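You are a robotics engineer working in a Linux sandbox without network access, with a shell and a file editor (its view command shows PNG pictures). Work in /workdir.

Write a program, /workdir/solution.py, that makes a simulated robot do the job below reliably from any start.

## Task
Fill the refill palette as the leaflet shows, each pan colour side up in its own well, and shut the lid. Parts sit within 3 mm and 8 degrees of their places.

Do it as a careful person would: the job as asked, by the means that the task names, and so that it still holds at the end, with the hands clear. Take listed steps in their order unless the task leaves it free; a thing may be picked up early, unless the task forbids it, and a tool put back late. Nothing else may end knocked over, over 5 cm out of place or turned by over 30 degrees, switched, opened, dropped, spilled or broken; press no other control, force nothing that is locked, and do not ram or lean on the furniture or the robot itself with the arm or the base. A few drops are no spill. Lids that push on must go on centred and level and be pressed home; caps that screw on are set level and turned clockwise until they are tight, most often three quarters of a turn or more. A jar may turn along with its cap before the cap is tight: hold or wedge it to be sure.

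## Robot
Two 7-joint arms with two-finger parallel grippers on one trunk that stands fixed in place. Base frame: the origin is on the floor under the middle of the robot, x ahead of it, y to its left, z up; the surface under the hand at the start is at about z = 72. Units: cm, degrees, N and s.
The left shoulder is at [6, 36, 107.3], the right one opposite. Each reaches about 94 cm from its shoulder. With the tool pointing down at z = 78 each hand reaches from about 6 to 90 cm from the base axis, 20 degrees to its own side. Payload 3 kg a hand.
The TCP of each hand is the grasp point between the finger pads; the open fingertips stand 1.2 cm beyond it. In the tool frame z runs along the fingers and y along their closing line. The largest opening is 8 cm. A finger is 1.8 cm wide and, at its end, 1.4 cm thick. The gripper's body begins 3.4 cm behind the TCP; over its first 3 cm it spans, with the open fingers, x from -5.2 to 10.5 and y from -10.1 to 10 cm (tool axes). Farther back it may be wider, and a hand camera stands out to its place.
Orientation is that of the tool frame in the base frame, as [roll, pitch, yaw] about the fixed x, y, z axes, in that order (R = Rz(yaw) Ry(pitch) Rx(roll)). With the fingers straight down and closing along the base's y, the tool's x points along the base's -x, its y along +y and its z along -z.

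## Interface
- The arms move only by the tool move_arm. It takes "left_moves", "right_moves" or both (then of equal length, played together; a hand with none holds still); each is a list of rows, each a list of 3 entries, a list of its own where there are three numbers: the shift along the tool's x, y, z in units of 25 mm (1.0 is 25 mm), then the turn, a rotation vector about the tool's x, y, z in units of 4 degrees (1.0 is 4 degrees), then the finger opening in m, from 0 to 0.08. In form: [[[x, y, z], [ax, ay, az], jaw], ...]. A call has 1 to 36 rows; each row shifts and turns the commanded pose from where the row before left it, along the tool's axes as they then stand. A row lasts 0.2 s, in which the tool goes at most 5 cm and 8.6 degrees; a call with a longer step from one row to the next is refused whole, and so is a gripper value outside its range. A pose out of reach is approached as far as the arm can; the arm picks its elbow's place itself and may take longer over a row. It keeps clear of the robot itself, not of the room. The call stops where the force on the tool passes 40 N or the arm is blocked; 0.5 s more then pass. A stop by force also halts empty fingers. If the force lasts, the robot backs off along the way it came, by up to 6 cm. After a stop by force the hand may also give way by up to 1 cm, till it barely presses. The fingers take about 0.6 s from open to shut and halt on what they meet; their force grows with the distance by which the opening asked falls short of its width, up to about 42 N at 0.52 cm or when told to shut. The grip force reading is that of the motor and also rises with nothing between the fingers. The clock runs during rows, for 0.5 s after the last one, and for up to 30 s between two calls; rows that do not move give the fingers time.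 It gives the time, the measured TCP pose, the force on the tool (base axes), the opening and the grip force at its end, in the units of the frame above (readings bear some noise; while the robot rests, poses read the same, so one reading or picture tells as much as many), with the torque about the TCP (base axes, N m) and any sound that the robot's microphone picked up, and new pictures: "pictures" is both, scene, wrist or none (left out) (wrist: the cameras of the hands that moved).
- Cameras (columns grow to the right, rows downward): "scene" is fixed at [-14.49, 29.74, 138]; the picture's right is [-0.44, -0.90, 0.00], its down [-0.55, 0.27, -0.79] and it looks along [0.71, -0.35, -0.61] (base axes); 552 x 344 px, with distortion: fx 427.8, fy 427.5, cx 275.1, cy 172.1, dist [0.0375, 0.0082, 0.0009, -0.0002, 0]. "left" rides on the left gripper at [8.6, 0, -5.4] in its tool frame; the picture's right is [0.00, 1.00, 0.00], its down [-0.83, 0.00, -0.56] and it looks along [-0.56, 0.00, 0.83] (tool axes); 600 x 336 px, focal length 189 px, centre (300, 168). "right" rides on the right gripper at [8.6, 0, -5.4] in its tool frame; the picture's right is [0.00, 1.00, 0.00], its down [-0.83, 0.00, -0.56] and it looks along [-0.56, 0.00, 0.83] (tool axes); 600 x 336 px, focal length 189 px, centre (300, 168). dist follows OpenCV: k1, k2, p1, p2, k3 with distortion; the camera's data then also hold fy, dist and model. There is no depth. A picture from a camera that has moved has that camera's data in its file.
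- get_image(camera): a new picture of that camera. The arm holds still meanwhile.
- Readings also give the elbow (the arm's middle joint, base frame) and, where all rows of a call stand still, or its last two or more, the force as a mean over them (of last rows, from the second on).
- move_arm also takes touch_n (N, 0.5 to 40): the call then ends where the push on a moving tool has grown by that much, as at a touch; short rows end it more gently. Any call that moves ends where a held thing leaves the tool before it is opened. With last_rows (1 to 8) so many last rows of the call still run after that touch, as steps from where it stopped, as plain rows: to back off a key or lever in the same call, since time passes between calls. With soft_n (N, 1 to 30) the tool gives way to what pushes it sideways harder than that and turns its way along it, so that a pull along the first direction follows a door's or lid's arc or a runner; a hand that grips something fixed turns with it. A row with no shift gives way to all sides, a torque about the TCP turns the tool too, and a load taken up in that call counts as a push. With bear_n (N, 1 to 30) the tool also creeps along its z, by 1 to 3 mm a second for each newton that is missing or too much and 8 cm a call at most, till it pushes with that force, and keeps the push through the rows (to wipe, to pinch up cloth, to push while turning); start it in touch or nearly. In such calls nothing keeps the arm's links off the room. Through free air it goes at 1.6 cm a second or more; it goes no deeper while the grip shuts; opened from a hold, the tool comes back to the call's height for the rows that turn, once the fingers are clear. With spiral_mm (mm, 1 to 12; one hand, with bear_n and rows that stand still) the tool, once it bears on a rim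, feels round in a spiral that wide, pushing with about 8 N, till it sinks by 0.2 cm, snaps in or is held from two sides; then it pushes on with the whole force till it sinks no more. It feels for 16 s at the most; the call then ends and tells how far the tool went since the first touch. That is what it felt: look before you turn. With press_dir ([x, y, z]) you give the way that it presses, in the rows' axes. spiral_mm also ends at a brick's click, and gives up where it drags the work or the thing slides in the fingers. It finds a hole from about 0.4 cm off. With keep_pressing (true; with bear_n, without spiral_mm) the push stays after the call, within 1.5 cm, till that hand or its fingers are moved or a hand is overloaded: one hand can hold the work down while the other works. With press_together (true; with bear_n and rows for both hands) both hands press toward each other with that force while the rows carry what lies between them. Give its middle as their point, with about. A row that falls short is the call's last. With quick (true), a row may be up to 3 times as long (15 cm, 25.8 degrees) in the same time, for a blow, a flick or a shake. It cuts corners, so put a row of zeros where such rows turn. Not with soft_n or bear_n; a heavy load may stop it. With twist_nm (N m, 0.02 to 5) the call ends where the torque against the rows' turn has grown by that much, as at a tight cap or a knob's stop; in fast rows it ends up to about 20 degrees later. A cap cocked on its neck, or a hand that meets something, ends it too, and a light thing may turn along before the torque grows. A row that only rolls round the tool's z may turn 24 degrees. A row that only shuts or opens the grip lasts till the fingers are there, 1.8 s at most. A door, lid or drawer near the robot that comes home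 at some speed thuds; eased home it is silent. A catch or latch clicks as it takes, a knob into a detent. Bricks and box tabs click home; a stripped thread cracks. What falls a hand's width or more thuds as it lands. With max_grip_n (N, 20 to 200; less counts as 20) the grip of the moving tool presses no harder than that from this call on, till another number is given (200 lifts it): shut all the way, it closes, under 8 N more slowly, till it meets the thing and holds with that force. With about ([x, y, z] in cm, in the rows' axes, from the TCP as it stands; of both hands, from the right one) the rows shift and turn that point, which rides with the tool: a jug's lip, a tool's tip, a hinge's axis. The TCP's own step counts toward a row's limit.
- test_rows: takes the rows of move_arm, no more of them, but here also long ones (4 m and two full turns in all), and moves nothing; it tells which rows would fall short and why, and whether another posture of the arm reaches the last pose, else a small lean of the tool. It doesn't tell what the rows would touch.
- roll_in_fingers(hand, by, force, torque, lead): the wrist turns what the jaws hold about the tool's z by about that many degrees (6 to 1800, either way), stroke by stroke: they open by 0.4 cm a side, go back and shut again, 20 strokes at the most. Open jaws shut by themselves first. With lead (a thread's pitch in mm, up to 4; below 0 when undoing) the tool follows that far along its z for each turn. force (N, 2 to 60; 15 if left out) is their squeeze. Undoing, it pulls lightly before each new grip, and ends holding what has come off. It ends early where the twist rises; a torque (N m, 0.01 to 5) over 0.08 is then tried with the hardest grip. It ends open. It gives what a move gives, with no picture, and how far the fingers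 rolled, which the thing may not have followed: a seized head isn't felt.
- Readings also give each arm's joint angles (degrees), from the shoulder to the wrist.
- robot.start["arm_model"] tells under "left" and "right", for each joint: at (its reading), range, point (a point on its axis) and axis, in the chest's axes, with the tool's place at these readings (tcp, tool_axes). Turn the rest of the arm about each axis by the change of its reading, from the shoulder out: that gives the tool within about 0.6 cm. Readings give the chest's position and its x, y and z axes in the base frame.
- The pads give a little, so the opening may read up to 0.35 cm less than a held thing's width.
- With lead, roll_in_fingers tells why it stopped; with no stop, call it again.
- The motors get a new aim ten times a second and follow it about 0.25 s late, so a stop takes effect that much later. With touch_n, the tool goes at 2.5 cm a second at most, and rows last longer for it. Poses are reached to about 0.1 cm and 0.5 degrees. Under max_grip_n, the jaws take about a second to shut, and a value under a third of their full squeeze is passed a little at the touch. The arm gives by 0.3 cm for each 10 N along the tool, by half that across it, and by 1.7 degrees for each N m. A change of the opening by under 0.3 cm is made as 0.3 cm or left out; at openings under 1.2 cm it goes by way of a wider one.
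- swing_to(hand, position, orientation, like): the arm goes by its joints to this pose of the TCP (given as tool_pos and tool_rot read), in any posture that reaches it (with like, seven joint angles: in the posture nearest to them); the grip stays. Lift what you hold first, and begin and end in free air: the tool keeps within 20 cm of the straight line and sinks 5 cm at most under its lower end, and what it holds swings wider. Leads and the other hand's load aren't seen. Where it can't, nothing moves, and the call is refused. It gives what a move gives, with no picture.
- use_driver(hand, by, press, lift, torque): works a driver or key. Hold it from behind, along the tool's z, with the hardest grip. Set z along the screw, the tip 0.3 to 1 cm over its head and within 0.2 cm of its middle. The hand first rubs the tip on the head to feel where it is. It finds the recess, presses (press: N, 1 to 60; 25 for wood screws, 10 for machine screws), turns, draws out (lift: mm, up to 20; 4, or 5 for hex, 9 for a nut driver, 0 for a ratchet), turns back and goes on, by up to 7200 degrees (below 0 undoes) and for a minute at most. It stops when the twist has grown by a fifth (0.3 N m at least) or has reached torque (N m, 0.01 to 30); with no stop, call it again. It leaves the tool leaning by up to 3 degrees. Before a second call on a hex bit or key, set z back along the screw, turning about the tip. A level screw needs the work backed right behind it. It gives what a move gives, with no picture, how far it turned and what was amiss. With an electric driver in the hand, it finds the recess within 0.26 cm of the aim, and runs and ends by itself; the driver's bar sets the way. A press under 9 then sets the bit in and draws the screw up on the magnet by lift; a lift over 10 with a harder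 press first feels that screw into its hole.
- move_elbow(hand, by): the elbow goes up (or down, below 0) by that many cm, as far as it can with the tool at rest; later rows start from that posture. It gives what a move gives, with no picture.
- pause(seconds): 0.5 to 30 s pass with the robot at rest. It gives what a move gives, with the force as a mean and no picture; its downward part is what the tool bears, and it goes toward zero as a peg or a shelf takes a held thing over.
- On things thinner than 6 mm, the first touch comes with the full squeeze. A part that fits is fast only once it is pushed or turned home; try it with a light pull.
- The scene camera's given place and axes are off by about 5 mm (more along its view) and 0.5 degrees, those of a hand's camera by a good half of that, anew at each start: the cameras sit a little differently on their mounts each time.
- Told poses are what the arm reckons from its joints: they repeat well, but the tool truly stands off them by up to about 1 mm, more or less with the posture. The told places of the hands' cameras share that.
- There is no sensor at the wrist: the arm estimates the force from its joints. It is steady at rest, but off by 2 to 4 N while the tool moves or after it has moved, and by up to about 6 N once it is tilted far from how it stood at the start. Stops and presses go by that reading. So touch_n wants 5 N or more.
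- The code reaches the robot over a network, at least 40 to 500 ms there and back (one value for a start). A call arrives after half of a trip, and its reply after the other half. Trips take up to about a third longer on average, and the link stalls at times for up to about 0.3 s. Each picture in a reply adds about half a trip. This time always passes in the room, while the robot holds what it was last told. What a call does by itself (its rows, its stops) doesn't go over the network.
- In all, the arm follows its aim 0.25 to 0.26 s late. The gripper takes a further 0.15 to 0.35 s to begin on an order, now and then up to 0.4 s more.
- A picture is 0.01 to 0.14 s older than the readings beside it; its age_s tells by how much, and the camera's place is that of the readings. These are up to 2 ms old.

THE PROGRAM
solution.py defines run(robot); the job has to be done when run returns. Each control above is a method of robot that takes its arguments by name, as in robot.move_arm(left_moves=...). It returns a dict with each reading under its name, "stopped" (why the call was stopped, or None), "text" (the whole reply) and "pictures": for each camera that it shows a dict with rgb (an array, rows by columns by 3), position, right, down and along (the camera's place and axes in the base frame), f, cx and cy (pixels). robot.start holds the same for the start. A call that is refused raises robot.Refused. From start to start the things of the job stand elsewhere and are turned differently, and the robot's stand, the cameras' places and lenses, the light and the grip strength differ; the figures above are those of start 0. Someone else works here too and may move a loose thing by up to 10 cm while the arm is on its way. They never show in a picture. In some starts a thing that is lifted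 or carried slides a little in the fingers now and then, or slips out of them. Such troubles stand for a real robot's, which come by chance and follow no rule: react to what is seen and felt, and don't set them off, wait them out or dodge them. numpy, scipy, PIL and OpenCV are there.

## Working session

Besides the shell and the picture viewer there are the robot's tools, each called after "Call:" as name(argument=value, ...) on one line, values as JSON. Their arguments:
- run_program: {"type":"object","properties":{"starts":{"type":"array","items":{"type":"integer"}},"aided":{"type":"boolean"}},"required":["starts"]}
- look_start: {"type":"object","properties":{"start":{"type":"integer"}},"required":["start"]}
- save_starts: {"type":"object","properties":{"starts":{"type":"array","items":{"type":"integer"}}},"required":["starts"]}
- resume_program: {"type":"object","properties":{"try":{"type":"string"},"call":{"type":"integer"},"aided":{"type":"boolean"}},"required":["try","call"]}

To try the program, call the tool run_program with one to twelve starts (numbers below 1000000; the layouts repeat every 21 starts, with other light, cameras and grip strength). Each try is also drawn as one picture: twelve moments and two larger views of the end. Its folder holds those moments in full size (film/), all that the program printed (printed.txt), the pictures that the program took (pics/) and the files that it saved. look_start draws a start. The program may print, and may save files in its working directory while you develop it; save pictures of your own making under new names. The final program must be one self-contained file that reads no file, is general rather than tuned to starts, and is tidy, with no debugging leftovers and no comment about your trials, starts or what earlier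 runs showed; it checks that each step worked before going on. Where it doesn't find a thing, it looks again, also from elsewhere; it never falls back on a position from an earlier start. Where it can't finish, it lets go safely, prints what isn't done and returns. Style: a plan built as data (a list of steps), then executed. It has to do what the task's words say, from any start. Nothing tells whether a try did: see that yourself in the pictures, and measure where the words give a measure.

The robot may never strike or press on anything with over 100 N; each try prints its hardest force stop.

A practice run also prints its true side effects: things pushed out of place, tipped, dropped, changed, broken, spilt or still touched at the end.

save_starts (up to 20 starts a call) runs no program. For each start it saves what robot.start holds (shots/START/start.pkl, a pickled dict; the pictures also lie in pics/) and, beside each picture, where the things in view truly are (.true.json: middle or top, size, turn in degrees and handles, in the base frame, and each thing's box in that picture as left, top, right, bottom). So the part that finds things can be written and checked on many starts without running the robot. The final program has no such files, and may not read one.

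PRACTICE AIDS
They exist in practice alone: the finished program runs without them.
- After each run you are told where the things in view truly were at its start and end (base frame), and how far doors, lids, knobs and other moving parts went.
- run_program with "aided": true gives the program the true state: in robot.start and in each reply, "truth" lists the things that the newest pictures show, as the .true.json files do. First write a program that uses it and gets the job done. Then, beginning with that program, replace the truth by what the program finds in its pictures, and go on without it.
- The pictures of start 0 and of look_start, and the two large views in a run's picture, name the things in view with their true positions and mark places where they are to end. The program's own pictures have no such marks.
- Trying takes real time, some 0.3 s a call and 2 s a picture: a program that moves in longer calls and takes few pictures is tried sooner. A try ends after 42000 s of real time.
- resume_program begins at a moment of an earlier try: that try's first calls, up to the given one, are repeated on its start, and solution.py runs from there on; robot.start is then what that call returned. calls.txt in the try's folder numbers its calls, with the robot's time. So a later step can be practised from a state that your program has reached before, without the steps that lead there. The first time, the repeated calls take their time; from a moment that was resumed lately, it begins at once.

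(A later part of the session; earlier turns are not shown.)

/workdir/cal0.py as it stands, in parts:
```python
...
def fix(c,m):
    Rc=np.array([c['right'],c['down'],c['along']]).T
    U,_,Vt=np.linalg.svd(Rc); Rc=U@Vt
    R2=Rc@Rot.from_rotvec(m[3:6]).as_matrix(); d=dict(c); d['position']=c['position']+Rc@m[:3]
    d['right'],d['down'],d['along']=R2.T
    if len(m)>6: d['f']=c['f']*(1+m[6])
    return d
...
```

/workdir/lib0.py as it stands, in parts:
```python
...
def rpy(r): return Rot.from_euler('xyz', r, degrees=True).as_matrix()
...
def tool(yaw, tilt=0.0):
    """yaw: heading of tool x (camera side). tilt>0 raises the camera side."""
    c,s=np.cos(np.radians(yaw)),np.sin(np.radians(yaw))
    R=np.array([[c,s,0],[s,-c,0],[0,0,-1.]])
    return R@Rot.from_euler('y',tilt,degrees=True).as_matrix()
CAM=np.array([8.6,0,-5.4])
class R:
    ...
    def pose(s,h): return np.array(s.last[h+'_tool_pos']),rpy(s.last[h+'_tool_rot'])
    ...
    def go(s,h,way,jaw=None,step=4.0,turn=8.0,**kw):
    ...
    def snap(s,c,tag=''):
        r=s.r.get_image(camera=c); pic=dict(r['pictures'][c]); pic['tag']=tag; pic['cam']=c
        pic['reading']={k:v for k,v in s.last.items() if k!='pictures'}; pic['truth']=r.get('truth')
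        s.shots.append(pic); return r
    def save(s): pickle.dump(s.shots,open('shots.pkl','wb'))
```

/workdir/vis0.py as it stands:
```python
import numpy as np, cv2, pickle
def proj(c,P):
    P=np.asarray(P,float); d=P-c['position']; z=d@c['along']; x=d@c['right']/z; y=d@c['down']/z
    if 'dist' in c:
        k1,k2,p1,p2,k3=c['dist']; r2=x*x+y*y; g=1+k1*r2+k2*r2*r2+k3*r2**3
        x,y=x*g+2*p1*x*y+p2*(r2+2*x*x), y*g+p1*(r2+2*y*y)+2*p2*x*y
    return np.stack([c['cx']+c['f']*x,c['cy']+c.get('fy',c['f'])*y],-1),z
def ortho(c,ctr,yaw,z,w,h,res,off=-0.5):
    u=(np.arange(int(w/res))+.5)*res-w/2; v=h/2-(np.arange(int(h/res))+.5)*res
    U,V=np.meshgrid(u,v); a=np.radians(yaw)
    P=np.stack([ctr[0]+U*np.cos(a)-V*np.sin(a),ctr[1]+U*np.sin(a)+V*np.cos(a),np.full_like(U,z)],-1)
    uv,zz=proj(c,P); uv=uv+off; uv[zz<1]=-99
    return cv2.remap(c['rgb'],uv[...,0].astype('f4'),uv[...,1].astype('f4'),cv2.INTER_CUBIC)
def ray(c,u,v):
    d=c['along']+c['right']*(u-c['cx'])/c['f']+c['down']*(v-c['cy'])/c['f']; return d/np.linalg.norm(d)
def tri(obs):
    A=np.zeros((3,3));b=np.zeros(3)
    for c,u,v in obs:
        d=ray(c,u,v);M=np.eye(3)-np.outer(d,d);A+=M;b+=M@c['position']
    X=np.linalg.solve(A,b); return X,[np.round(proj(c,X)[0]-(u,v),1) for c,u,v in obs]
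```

View /workdir/v/a.png

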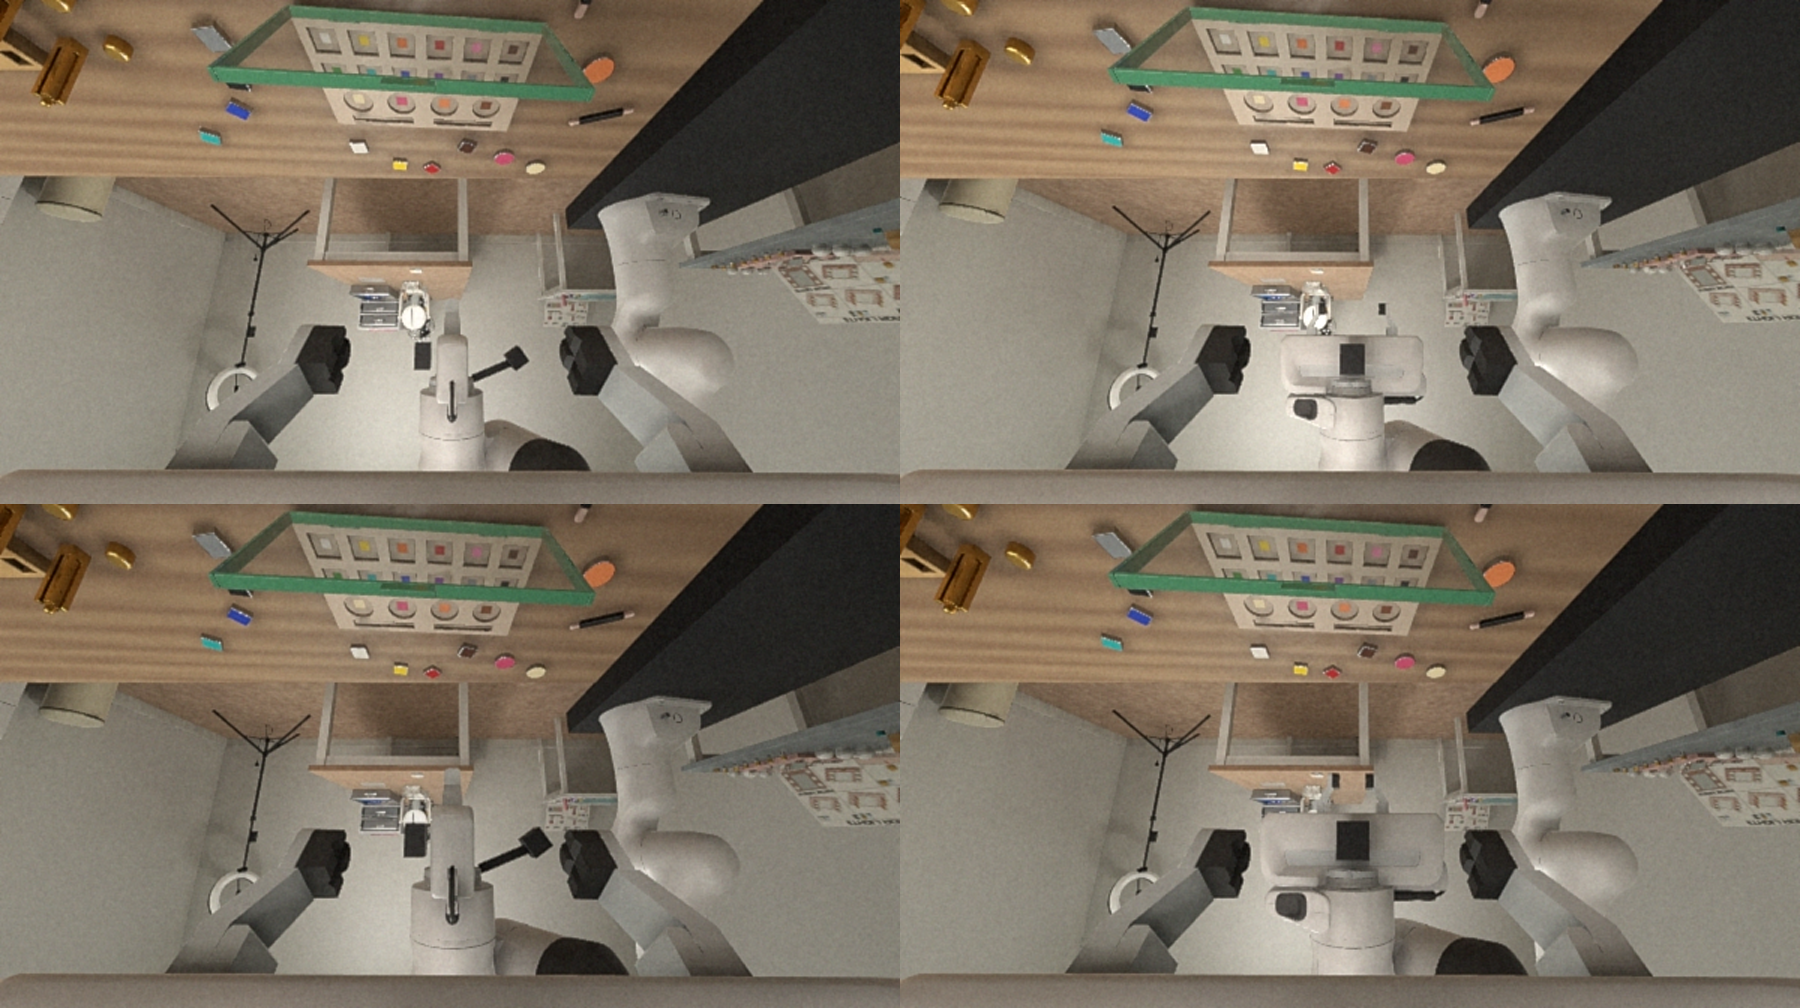

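View /workdir/v/b.png

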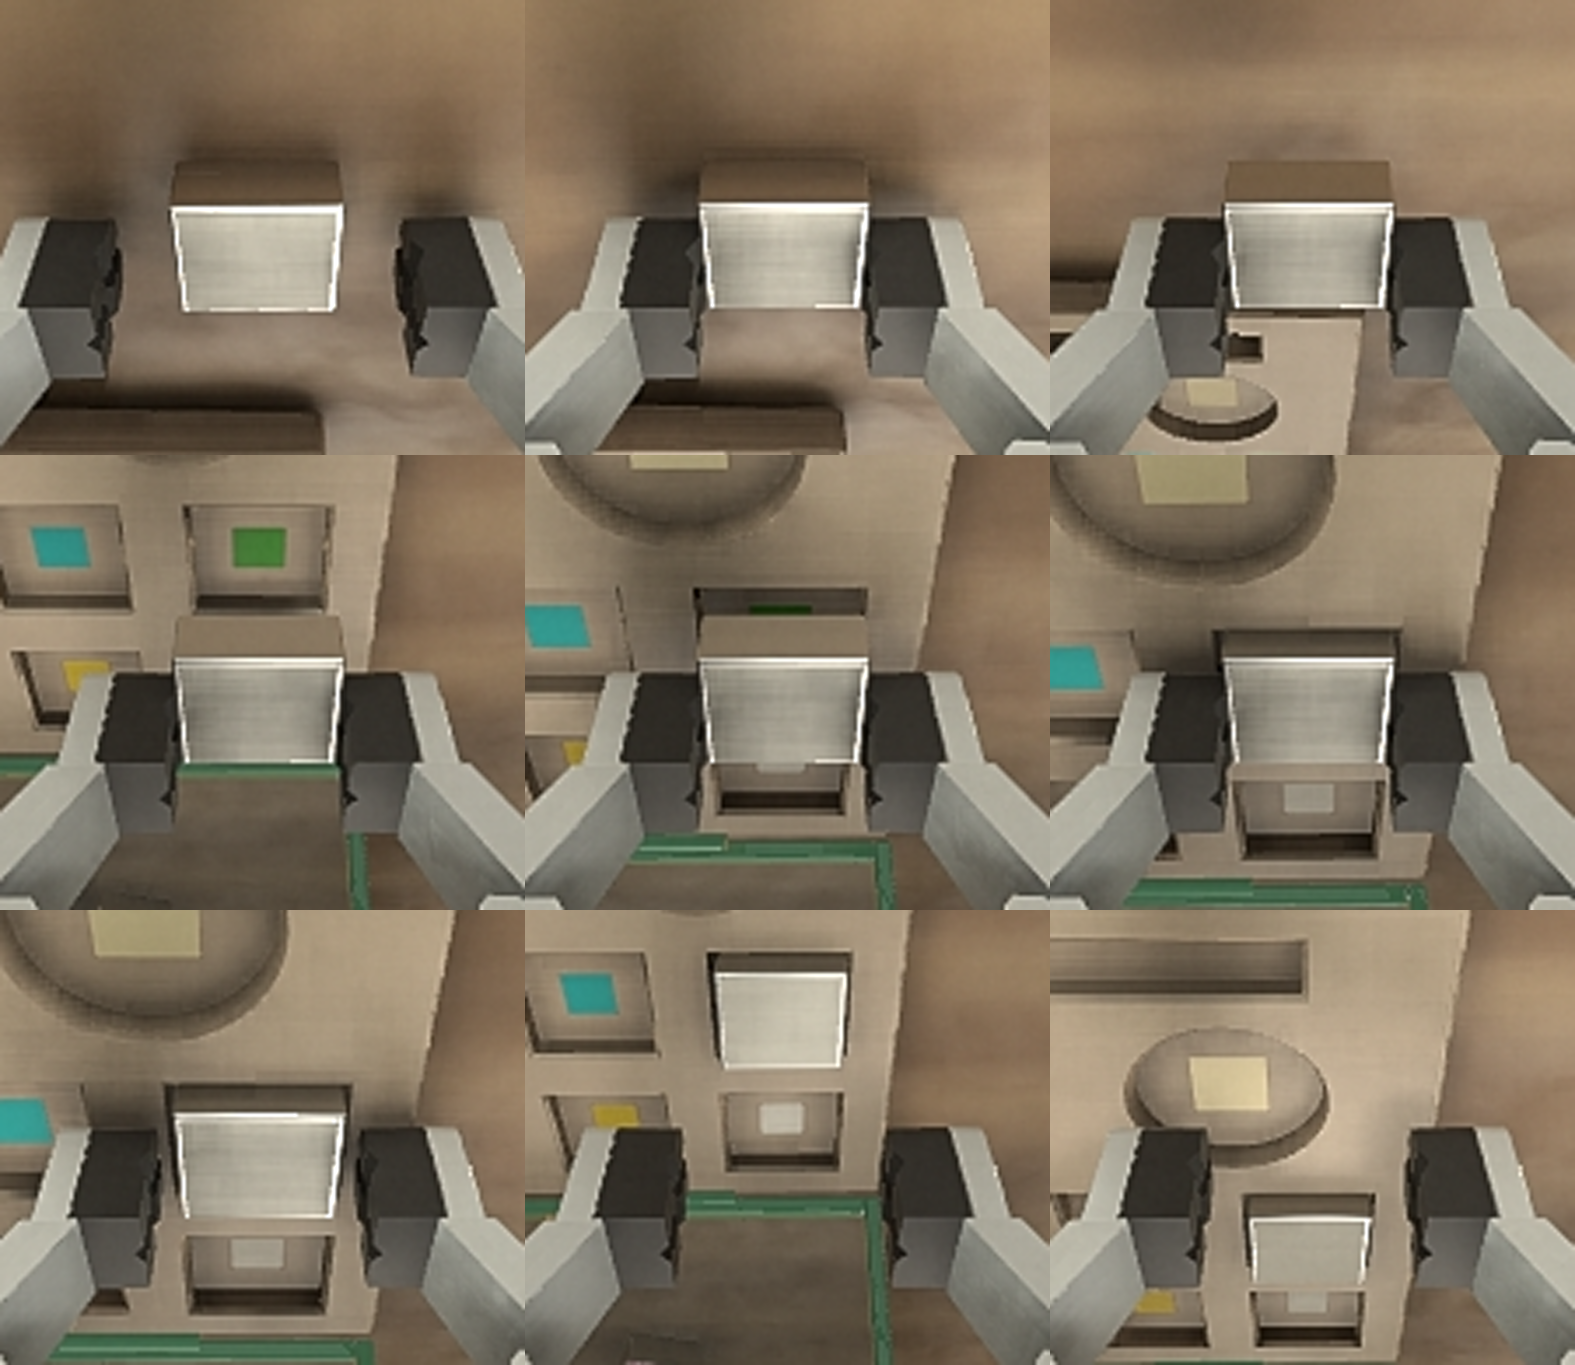

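```bash
cd /workdir; python3 -c "
from vis0 import *
from lib0 import rpy
S={s['tag']:s for s in pickle.load(open('runs/004_start1/shots.pkl','rb'))}
out=[]
for t,ax in (('side3',0),('side4',1)):
    c=S[t]; rd=c['reading']; R=rpy(rd['left_tool_rot']); p=np.array(rd['left_tool_pos']); res=.04
    U,V=np.meshgrid(np.arange(-15,15,res),np.arange(-26,4,res))
    P=p+U[...,None]*R[:,ax]+V[...,None]*R[:,2]
    uv,z=proj(c,P); o=cv2.remap(c['rgb'],(uv[...,0]-.5).astype('f4'),(uv[...,1]-.5).astype('f4'),cv2.INTER_CUBIC).copy()
    for k in range(-15,16,5): cv2.line(o,(int((k+15)/res),0),(int((k+15)/res),750),(0,0,255),1)
    for k in range(-25,5,5): cv2.line(o,(0,int((k+26)/res)),(750,int((k+26)/res)),(0,0,255),1)
    out.append(o)
cv2.imwrite('v/a.png',np.hstack(out)[:,:,::-1])
"
cat lib0.py > solution.py; cat >> solution.py <<'EOF'
def run(robot):
    r=R(robot)
    T={t['name'].split()[0]:t for t in robot.start['truth']}
    r.go('right',[([47,-25,112],tool(180)),([40,-33,112],tool(180))])
    r.go('left',[([55,15,95],tool(90))],jaw=.05)
    for name,off in (('white',12),('yellow',25),('red',40)):
        p=np.array(T[name]['centre'][:2]); yaw=(T[name]['yaw']+off-45)%90+45; Q=tool(yaw)
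        r.go('left',[([*p,78],Q)]); r.go('left',[([*p,73.6],Q)],step=1.5)
        r.go('left',[([*p,73.6],Q)]*3,jaw=0.0,max_grip_n=20)
        r.go('left',[([*p,76],Q)],step=1); r.snap('left',name)
        r.go('left',[([*p,73.65],Q)],step=1); r.go('left',[([*p,73.65],Q)]*3,jaw=.05); r.go('left',[([*p,78],Q)])
    r.go('left',[([38,10,82],tool(110))]); 
    r.go('left',[([29,8,79],tool(110))]); r.snap('left','app1')
    r.go('left',[([29,5,76],tool(105))]); r.snap('left','app2')
    r.go('left',[([29,8,77],tool(190))]); r.snap('left','app3')
    a=np.radians(176.52); ex=np.array([np.cos(a),np.sin(a),0]); ey=np.array([-np.sin(a),np.cos(a),0]); ez=np.array([0,0,1.])
    H=np.array([53.894,.509,73.15])+7.4*ey
    r.go('left',[([40,8,95],tool(150)),([54,0,93],tool(86.5))],jaw=0.0); r.snap('left','lidtop')
    def at(ang,rad=14.0,back=1.9):
        t=np.radians(ang); u=-np.cos(t)*ey+np.sin(t)*ez; n=np.sin(t)*ey+np.cos(t)*ez
        return H+6*ex*0+rad*u+back*n+1.2*ez
    Q=tool(86.5)
    r.go('left',[(at(116)+6*ez,Q),(at(116),Q)],step=2); r.snap('left','lid116')
    for ang in (105,95,85,70,55):
        r.go('left',[(at(ang+5),Q),(at(ang),Q)],step=.7); print([l for l in r.last['text'].split('\n') if 'sound' in l or 'hear' in l]); r.snap('left','lid%d'%ang)
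    r.save()
EOF
```

```text
(no output)
```

Call:
run_program(starts=[1], aided=true)

```text
start 1: the program ran to its end; ended at 51 s after 47 calls; force stops 0; side effects: none; picture: runs/005_start1/film.png
truly, at the start (base frame, cm): refill palette middle [53.9, 0.7, 72.6], turned 177.0 degrees; white eyeshadow pan middle [65.9, 13.7, 72.5], turned -92.0 degrees; yellow eyeshadow pan middle [59.8, 18.9, 72.5], turned 79.0 degrees; orange eyeshadow pan middle [52.8, -14.4, 72.5], turned 39.0 degrees; red eyeshadow pan middle [53.9, 20.1, 72.5], turned 129.0 degrees; pink eyeshadow pan middle [58.3, -18.4, 72.5], turned 157.0 degrees; brown eyeshadow pan middle [47.5, 13.5, 72.5], turned -113.0 degrees; green eyeshadow pan middle [80.1, -16.7, 72.5], turned 46.0 degrees; teal eyeshadow pan middle [89.5, 11.4, 72.5], turned -123.0 degrees; blue eyeshadow pan middle [80.6, 5.4, 72.5], turned 129.0 degrees; purple eyeshadow pan middle [74.6, -13.2, 72.5], turned 92.0 degrees; grey eyeshadow pan middle [75.9, -5.0, 72.5], turned 97.0 degrees; black eyeshadow pan middle [77.4, 0.3, 72.5], turned 170.0 degrees; highlighter pan middle [34.0, 19.7, 72.5], turned -110.0 degrees; rose blush pan middle [40.6, 16.5, 72.5], turned 83.0 degrees; peach blush pan middle [32.7, -1.4, 72.5], turned -157.0 degrees
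truly, at the end (base frame, cm): refill palette middle [53.9, 0.7, 72.6], turned 177.0 degrees; white eyeshadow pan middle [65.9, 13.6, 72.5], turned -80.0 degrees; yellow eyeshadow pan middle [59.9, 18.6, 72.5], turned 103.0 degrees; orange eyeshadow pan middle [52.8, -14.4, 72.5], turned 39.0 degrees; red eyeshadow pan middle [53.9, 20.0, 72.5], turned 129.0 degrees; pink eyeshadow pan middle [58.3, -18.4, 72.5], turned 157.0 degrees; brown eyeshadow pan middle [47.5, 13.5, 72.5], turned -113.0 degrees; green eyeshadow pan middle [80.1, -16.7, 72.5], turned 46.0 degrees; teal eyeshadow pan middle [89.5, 11.4, 72.5], turned -123.0 degrees; blue eyeshadow pan middle [80.6, 5.4, 72.5], turned 129.0 degrees; purple eyeshadow pan middle [74.6, -13.2, 72.5], turned 92.0 degrees; grey eyeshadow pan middle [75.9, -5.0, 72.5], turned 97.0 degrees; black eyeshadow pan middle [77.4, 0.3, 72.5], turned 170.0 degrees; highlighter pan middle [34.0, 19.7, 72.5], turned -110.0 degrees; rose blush pan middle [40.6, 16.5, 72.5], turned 83.0 degrees; peach blush pan middle [32.7, -1.4, 72.5], turned -157.0 degrees
25.2 at [53.95 20.14 73.67] err [0.05 0.04 0.07] [ 0.2 -0.1 -0.1] None [9.5, 33.1, 6.6, 132.4, -14.6, 15.0, -71.9] F [-1.0, 0.1, 2.3] w 3.55 17.6
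left t 26.4 at [53.89 20.09 75.98] err [-0.01 -0.01 -0.02] [-0.1 -0.1  0.4] None [8.2, 29.4, 8.2, 133.7, -13.5, 17.8, -72.4] F [-0.3, -0.7, 0.6] w 3.55 17.5
left t 27.6 at [53.93 20.04 73.65] err [ 0.03 -0.06  0.  ] [-0.   0.4 -0.1] None [8.4, 33.2, 7.6, 132.3, -14.3, 15.3, -72.5] F [-1.8, 0.2, 2.7] w 3.55 17.3
left t 28.8 at [53.86 20.14 73.65] err [-0.04  0.04  0.  ] [-0.1 -0.1 -0.1] None [9.1, 33.1, 7.0, 132.3, -14.7, 15.4, -72.0] F [-2.0, 1.6, 1.4] w 5.03 0.0
left t 29.9 at [53.9  20.15 77.99] err [ 0.    0.05 -0.01] [ 0.1 -0.1 -0. ] None [6.8, 26.2, 9.7, 134.7, -13.0, 19.8, -73.2] F [-1.6, -0.7, 2.2] w 5.03 0.0
left t 31.7 at [37.94  9.92 82.02] err [-0.06 -0.08  0.02] [ 0.1 -0.   0.2] None [27.6, 9.8, 10.4, 153.5, -6.4, 17.0, -25.8] F [-0.7, -0.5, 2.0] w 5.03 0.0
left t 32.8 at [29.06  8.05 79.01] err [0.06 0.05 0.01] [ 0.2 -0.   0.2] None [38.9, 11.4, 8.2, 161.0, -13.7, 7.8, -9.2] F [-0.7, 0.1, 1.8] w 5.03 0.0
left t 33.9 at [29.02  4.99 75.94] err [ 0.02 -0.01 -0.06] [-0.4  0.1 -0.2] None [43.2, 20.1, 5.8, 155.0, -17.9, 5.4, -8.7] F [-1.3, 1.2, 3.3] w 5.03 0.0
left t 36.7 at [29.    7.95 77.13] err [ 0.   -0.05  0.13] [ 0.2 -0.   0.3] None [60.9, 15.9, -5.9, 159.7, 17.2, 5.0, 48.4] F [-0.5, -0.6, 2.1] w 5.03 0.1
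left t 40.2 at [53.91 -0.15 93.13] err [-0.09 -0.15  0.13] [ 0.1  0.  -0.6] None [53.9, 19.5, -17.6, 115.5, 7.9, 46.1, -62.4] F [-1.3, -0.6, 1.5] w 0.0 23.2
left t 43.1 at [ 53.   -14.72  86.05] err [ 0.03 -0.01 -0.05] [ 0.2 -0.2 -0. ] None [57.7, 40.1, -12.4, 92.8, 10.4, 48.2, -52.3] F [-1.1, -0.4, 2.8] w 0.0 23.7
left t 44.7 at [ 53.08 -12.32  87.33] err [-0.03  0.01 -0.05] [-0.1  0.3 -0. ] None [56.7, 36.0, -12.5, 97.7, 10.3, 47.2, -54.0] F [-0.7, -2.3, 2.1] w 0.0 23.4
[]
left t 46.2 at [53.25 -9.89 88.17] err [-0.01  0.09  0.04] [-0.1  0.2 -0. ] None [55.7, 32.8, -12.8, 102.0, 9.9, 46.2, -55.5] F [0.8, -2.1, 1.0] w 0.0 23.2
[]
left t 47.6 at [53.42 -7.62 88.48] err [ 0.02 -0.07  0.02] [-0.1 -0.3  0. ] None [54.9, 30.4, -13.3, 105.4, 9.2, 45.5, -56.7] F [-2.4, -0.9, 2.3] w 0.0 23.3
[]
left t 49.5 at [53.56 -3.84 88.11] err [-0.07  0.04 -0.05] [0.4 0.2 0. ] None [52.9, 27.0, -13.6, 112.0, 9.1, 41.6, -59.6] F [-2.4, -1.0, 1.7] w 0.0 23.3
[]
left t 51.4 at [53.85 -0.4  87.01] err [0.01 0.02 0.1 ] [-0.1 -0.2  0. ] None [52.6, 26.0, -15.7, 115.8, 10.6, 39.7, -63.3] F [-0.8, -1.4, 2.2] w 0.0 23.9
[]
```

View /workdir/v/a.png

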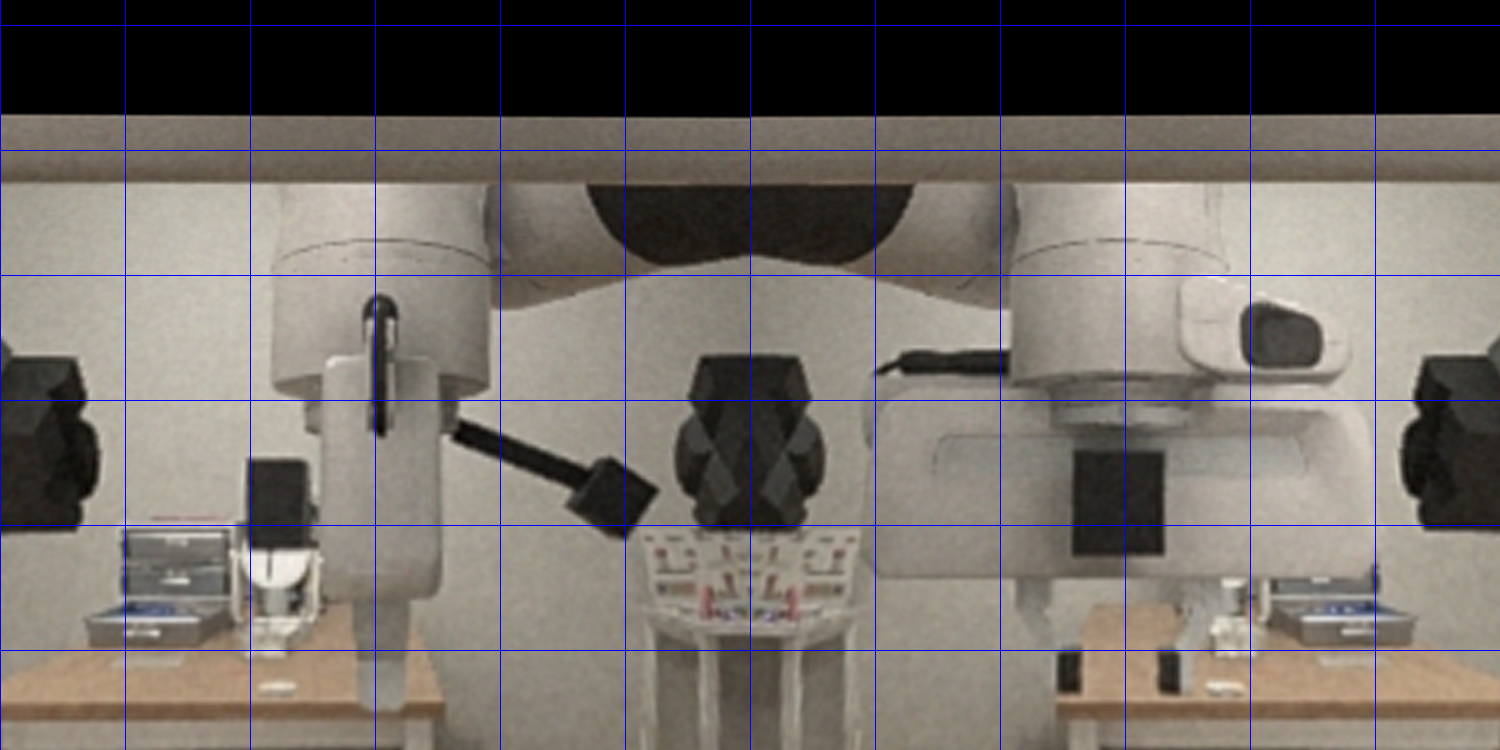

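```bash
cd /workdir; cat >> vis0.py <<'EOF'
def load(run): return {s['tag']:s for s in pickle.load(open(f'runs/{run}/shots.pkl','rb'))}
def mont(S,tags,n,k,box=(0,0,600,336)):
    ims=[cv2.resize(S[t]['rgb'][box[1]:box[3],box[0]:box[2],::-1],None,fx=k,fy=k,interpolation=cv2.INTER_CUBIC) for t in tags]
    while len(ims)%n: ims.append(ims[0]*0)
    return np.vstack([np.hstack(ims[i:i+n]) for i in range(0,len(ims),n)])
EOF
python3 -c "
from vis0 import *
S=load('005_start1')
cv2.imwrite('v/a.png',mont(S,['lidtop','lid116','lid105','lid95','lid85','lid70','lid55','app1','app3'],3,1))
"; grep -E ' w [23]\.' runs/005_start1/printed.txt | cut -c1-200 | head; ls runs/005_start1/film
```

```text
left t 8.8 at [65.88 13.75 73.57] err [-0.02  0.05 -0.03] [-0.3 -0.4  0.3] None [15.7, 46.5, 4.7, 102.9, -7.0, 31.3, -54.7] F [-1.6, -1.0, 2.1] w 2.63 0.1
left t 9.9 at [65.95 13.69 75.98] err [ 0.05 -0.01 -0.02] [ 0.1  0.3 -0.2] None [14.9, 43.3, 5.6, 104.5, -6.7, 32.2, -55.5] F [-1.7, -0.3, -0.1] w 2.52 17.4
left t 11.2 at [65.9  13.74 73.73] err [0.   0.04 0.08] [ 0.2 -0.   0.2] None [15.4, 46.2, 4.9, 103.3, -7.2, 30.6, -54.7] F [-2.5, -1.7, 2.7] w 2.52 17.7
left t 16.6 at [59.82 18.97 73.65] err [0.02 0.07 0.05] [0.  0.1 0.1] None [13.6, 38.1, 3.4, 120.6, -5.6, 21.3, -54.5] F [-1.4, -0.1, 2.9] w 3.33 16.0
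left t 17.7 at [59.8  18.9  76.03] err [0.   0.   0.03] [-0.3 -0.5  0.1] None [13.6, 34.7, 3.6, 121.5, -5.6, 24.4, -54.2] F [-2.2, 0.2, -0.7] w 3.33 17.6
left t 19.2 at [59.77 18.84 73.59] err [-0.03 -0.06 -0.06] [0.1 0.1 0.1] stopped in row 3 (left hand): the held thing left the tool; the commanded pose is now the measured one [13.6, 38.2, 3.5, 120.6,
left t 25.2 at [53.95 20.14 73.67] err [0.05 0.04 0.07] [ 0.2 -0.1 -0.1] None [9.5, 33.1, 6.6, 132.4, -14.6, 15.0, -71.9] F [-1.0, 0.1, 2.3] w 3.55 17.6
left t 26.4 at [53.89 20.09 75.98] err [-0.01 -0.01 -0.02] [-0.1 -0.1  0.4] None [8.2, 29.4, 8.2, 133.7, -13.5, 17.8, -72.4] F [-0.3, -0.7, 0.6] w 3.55 17.5
left t 27.6 at [53.93 20.04 73.65] err [ 0.03 -0.06  0.  ] [-0.   0.4 -0.1] None [8.4, 33.2, 7.6, 132.3, -14.3, 15.3, -72.5] F [-1.8, 0.2, 2.7] w 3.55 17.3
00_0s.png
01_6s.png
02_12s.png
03_18s.png
04_23s.png
05_29s.png
06_29s.png
07_34s.png
08_40s.png
09_46s.png
10_51s.png
11_51s.png
```

View /workdir/v/a.png

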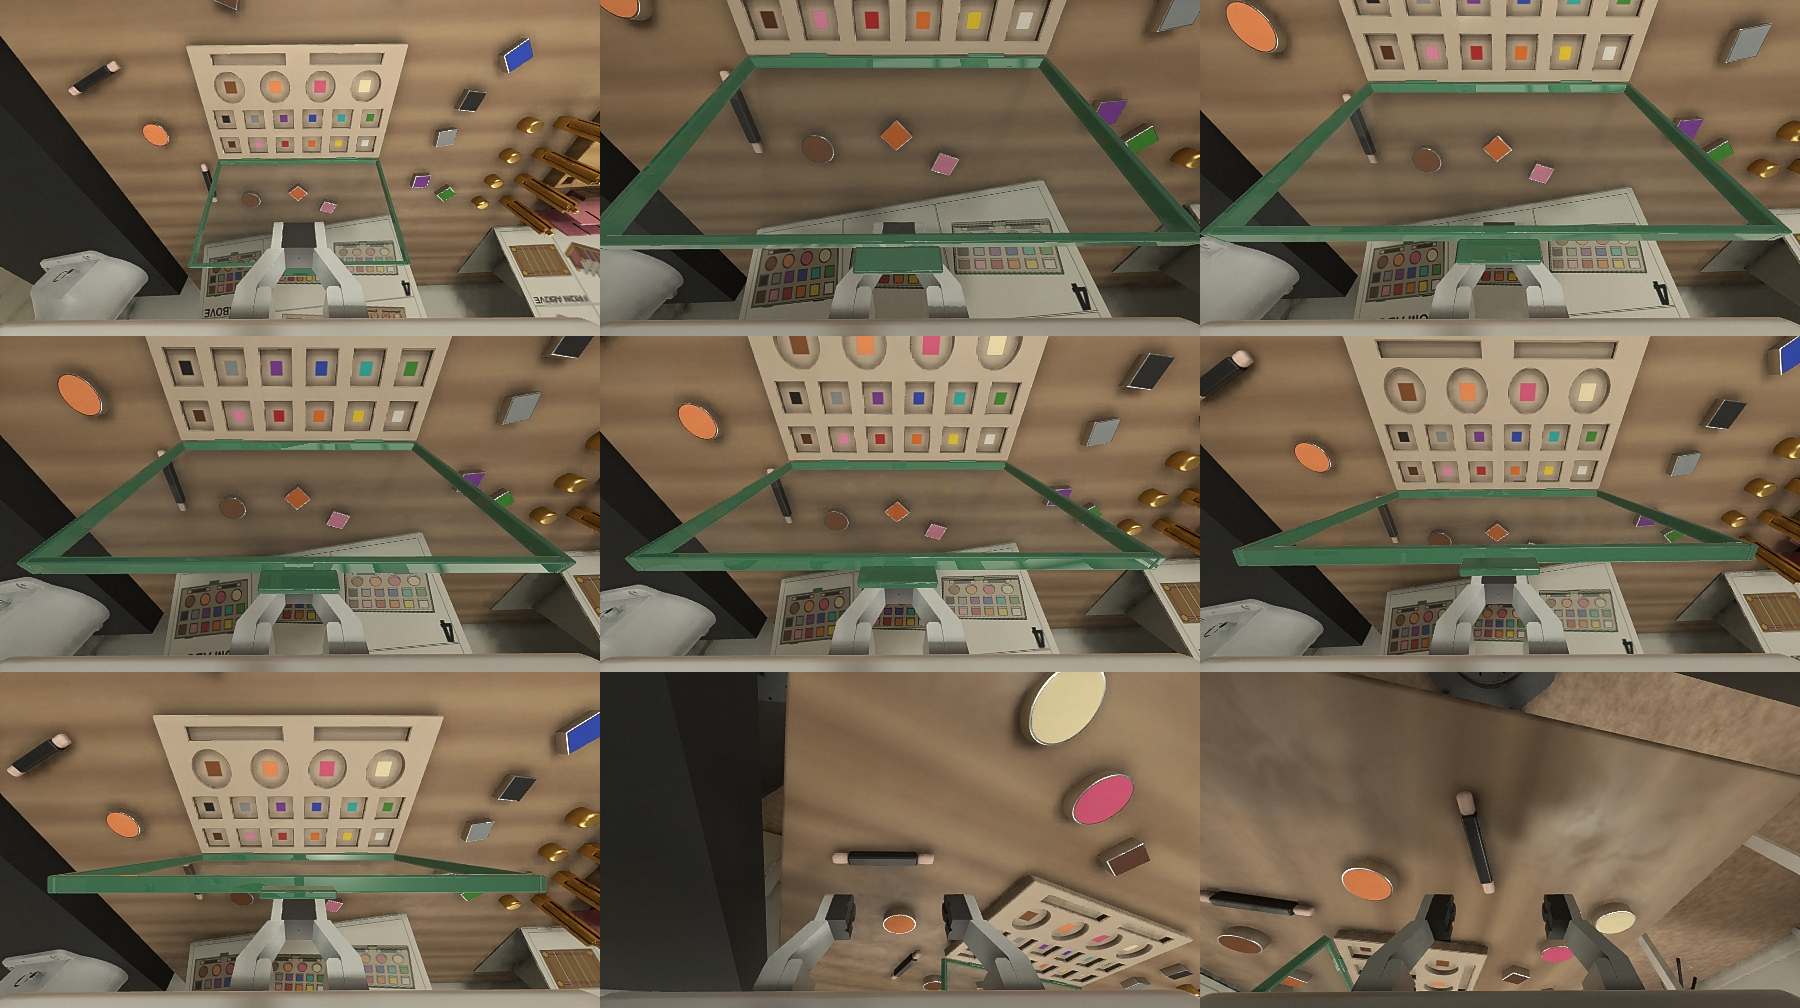

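```bash
cd /workdir; python3 -c "
exec(open('cal0.py').read().split('def chips')[0])
C,pal=pickle.load(open('v/cal1.pkl','rb'))
m=np.array([0.0404,-0.0159,-0.4298,0.004,0.0059,0.0012])
S5={t:fix(c,m) for t,c in load('005_start1').items()}
a=np.radians(pal[2]); ex=np.array([np.cos(a),np.sin(a),0]); ey=np.array([-np.sin(a),np.cos(a),0]); ez=np.array([0,0,1.]); o=np.array([pal[0],pal[1],73.15])-.2*ey
out=[]
for c,X in ((C['l'],12.8),(C['a'],12.8),(S5['lidtop'],12.8),(S5['lid116'],0)):
    res=.025
    U,V=np.meshgrid(np.arange(5,16,res),np.arange(17,-2,-res))
    P=o+X*ex+U[...,None]*ey+V[...,None]*ez
    uv,z=proj(c,P); im=cv2.remap(c['rgb'],(uv[...,0]-.5).astype('f4'),(uv[...,1]-.5).astype('f4'),cv2.INTER_CUBIC).copy()
    t=np.radians(110); u=np.array([-np.cos(t),np.sin(t)]); n=np.array([np.sin(t),np.cos(t)]); H=np.array([7.6,0])
    q=np.array([H,H+15.2*u,H+15.2*u+.9*n,H+.9*n]); px=np.c_[(q[:,0]-5)/res,(17-q[:,1])/res]
    cv2.polylines(im,[px.astype('i4')],True,(255,0,0),1)
    out.append(im)
A=np.hstack(out[:3])
B=np.hstack([ortho(S5[t],[29,10.5],110,72.8,11,6,.025) for t in ('app1','app2','app3')])
cv2.imwrite('v/a.png',np.vstack([A,B])[:,:,::-1])
c=S5['lid116']
def ony(u,v,off):
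    t=np.radians(110); uu=-np.cos(t)*ey+np.sin(t)*ez; n=np.sin(t)*ey+np.cos(t)*ez; H=o+7.6*ey
    d=ray(c,u,v); s=((H+off*n-c['position'])@n)/(d@n); P=c['position']+s*d-H; return np.round([P@ex,P@uu],2)
print([ony(u,v,.8) for u,v in ((254,248),(341,248),(253,271),(342,271))],[ony(u,v,0) for u,v in ((300,235),(300,245),(152,55),(444,58))])
"
```

```text
[array([ 1.75, 15.28]), array([-1.8 , 15.31]), array([ 1.67, 16.11]), array([-1.72, 16.14])] [array([-0.12, 15.01]), array([-0.12, 15.38]), array([12.29, -0.07]), array([-12.41,   0.39])]
```

View /workdir/v/a.png

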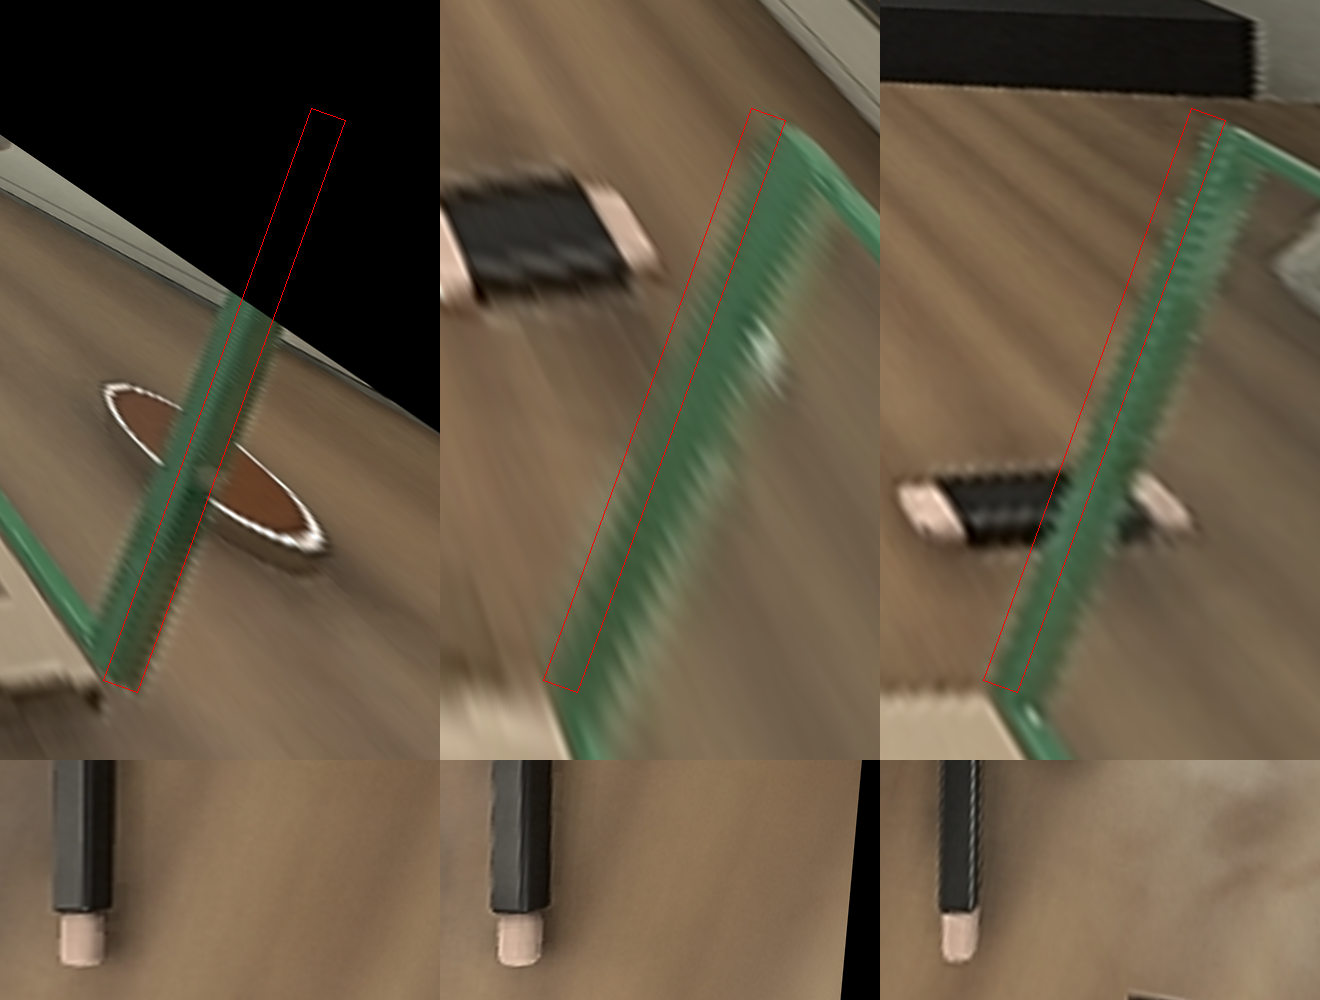

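```bash
cd /workdir; python3 -c "
from vis0 import *
out=[]
for st in (7,14,2,10,3,19):
    s=pickle.load(open(f'shots/{st}/start.pkl','rb'))
    o=ortho(s['pictures']['scene'],[60,0],-90,72,150,150,.28).copy()
    px=lambda x,y:(int((75-y)/.28),int((135-x)/.28))
    for x in range(0,140,20): cv2.line(o,px(x,-75),px(x,75),(0,0,255),1)
    for y in range(-60,70,20): cv2.line(o,px(-15,y),px(135,y),(0,0,255) if y else (255,0,0),1)
    for p in ((6,36),(6,-36),s['left_tool_pos'],s['right_tool_pos']): cv2.circle(o,px(*p[:2]),6,(255,0,0),2)
    out.append(o)
cv2.imwrite('v/a.png',np.vstack([np.hstack(out[:3]),np.hstack(out[3:])])[:,:,::-1])
"
```

```text
(no output)
```

View /workdir/v/a.png

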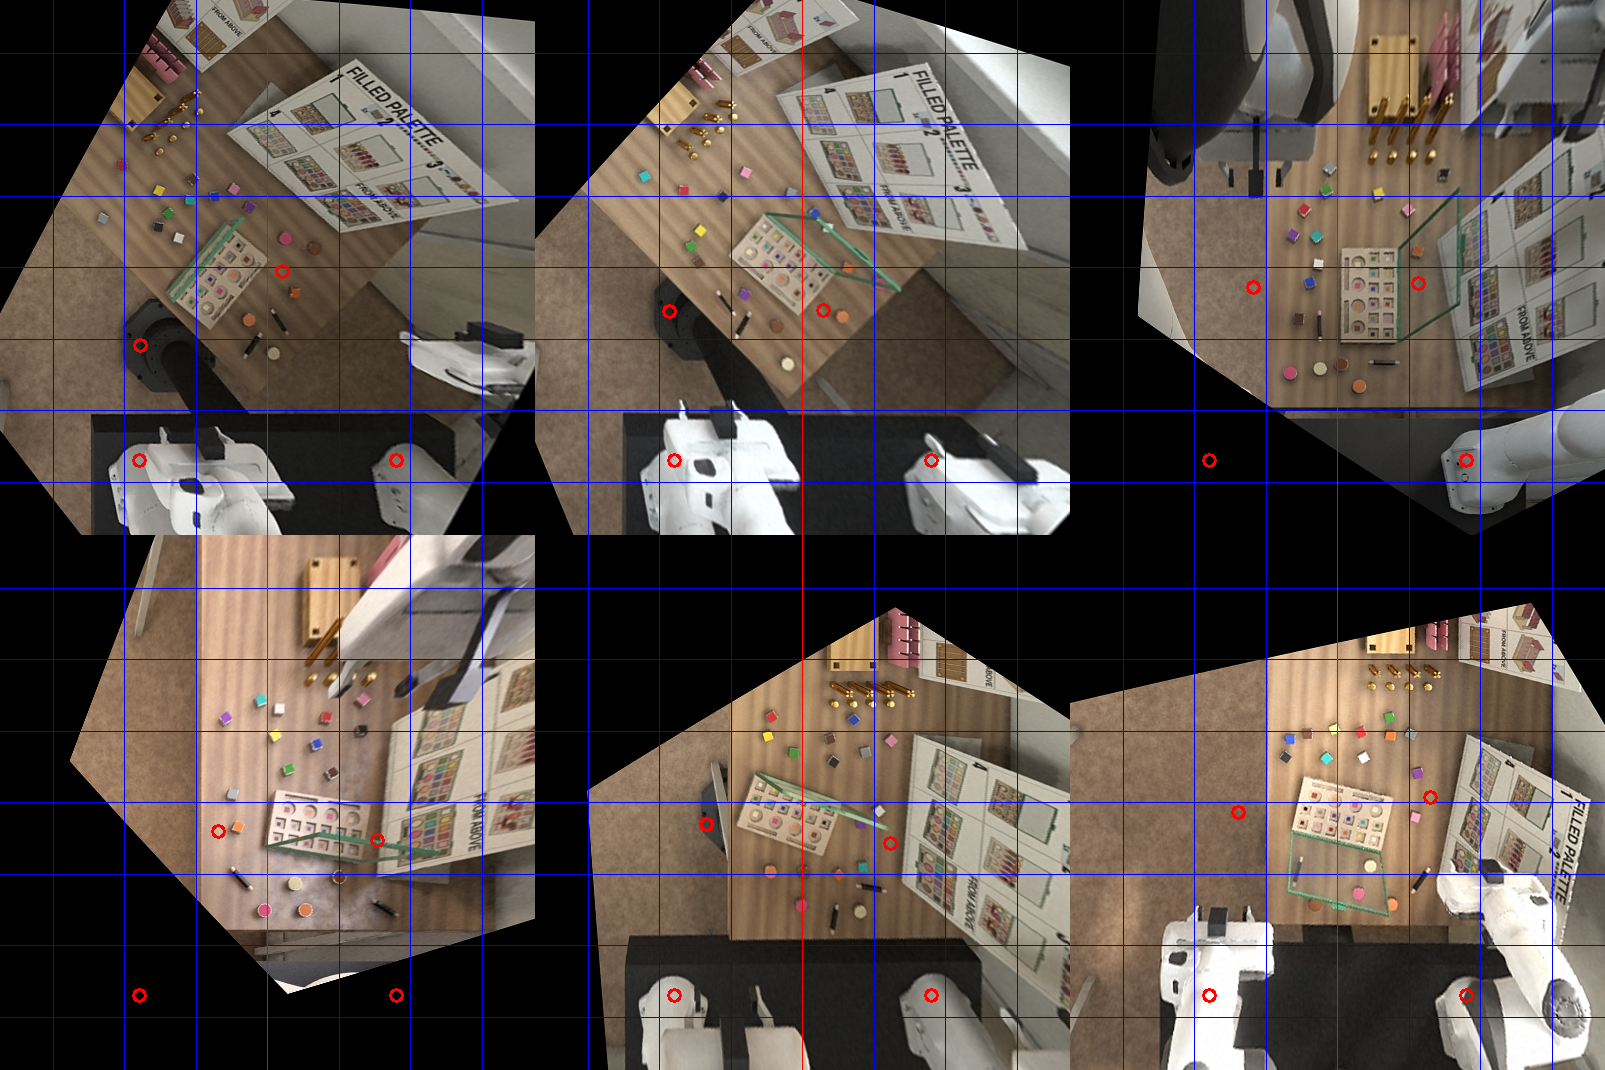

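```bash
cd /workdir; cat lib0.py > solution.py; cat >> solution.py <<'EOF'
def run(robot):
    r=R(robot)
    T={t['name'].split()[0]:t for t in robot.start['truth']}
    def look(h,cam,yaw,tilt,tag):
        Q=tool(yaw,tilt); r.go(h,[(np.array(cam)-Q@CAM,Q)]); return r.snap(h,tag)
    p=r.pose('left')[0]; r.go('left',[([p[0],p[1],110],tool(180)),([40,36,112],tool(180))])
    p=r.pose('right')[0]; r.go('right',[([p[0],p[1],112],tool(180)),([38,-33,112],tool(180))])
    for i,(x,y,t) in enumerate([(32,20,20),(50,24,20),(66,24,12),(63,-2,12),(48,0,20),(32,0,20)]):
        look('left',[x,y,108],180,t,'s%d'%i)
    P=T['refill']; c=np.array(P['centre']); c[2]=0
    def at(h,yaw,tilt,z,tag):
        Q=tool(yaw,tilt); d=np.array([np.cos(np.radians(yaw)),np.sin(np.radians(yaw)),0])
        look(h,c+d*3+[0,0,z],yaw,tilt,tag)
    at('left',135,20,101,'l0'); at('left',225,10,100,'l1'); at('left',90,10,100,'l2')
    r.go('left',[([48,15,105],tool(150)),([38,38,112],tool(180))])
    r.go('right',[([50,-15,108],tool(180))])
    at('right',180,20,101,'r0'); at('right',225,10,100,'r1'); at('right',120,10,100,'r2')
    r.save()
EOF
```

```text
(no output)
```

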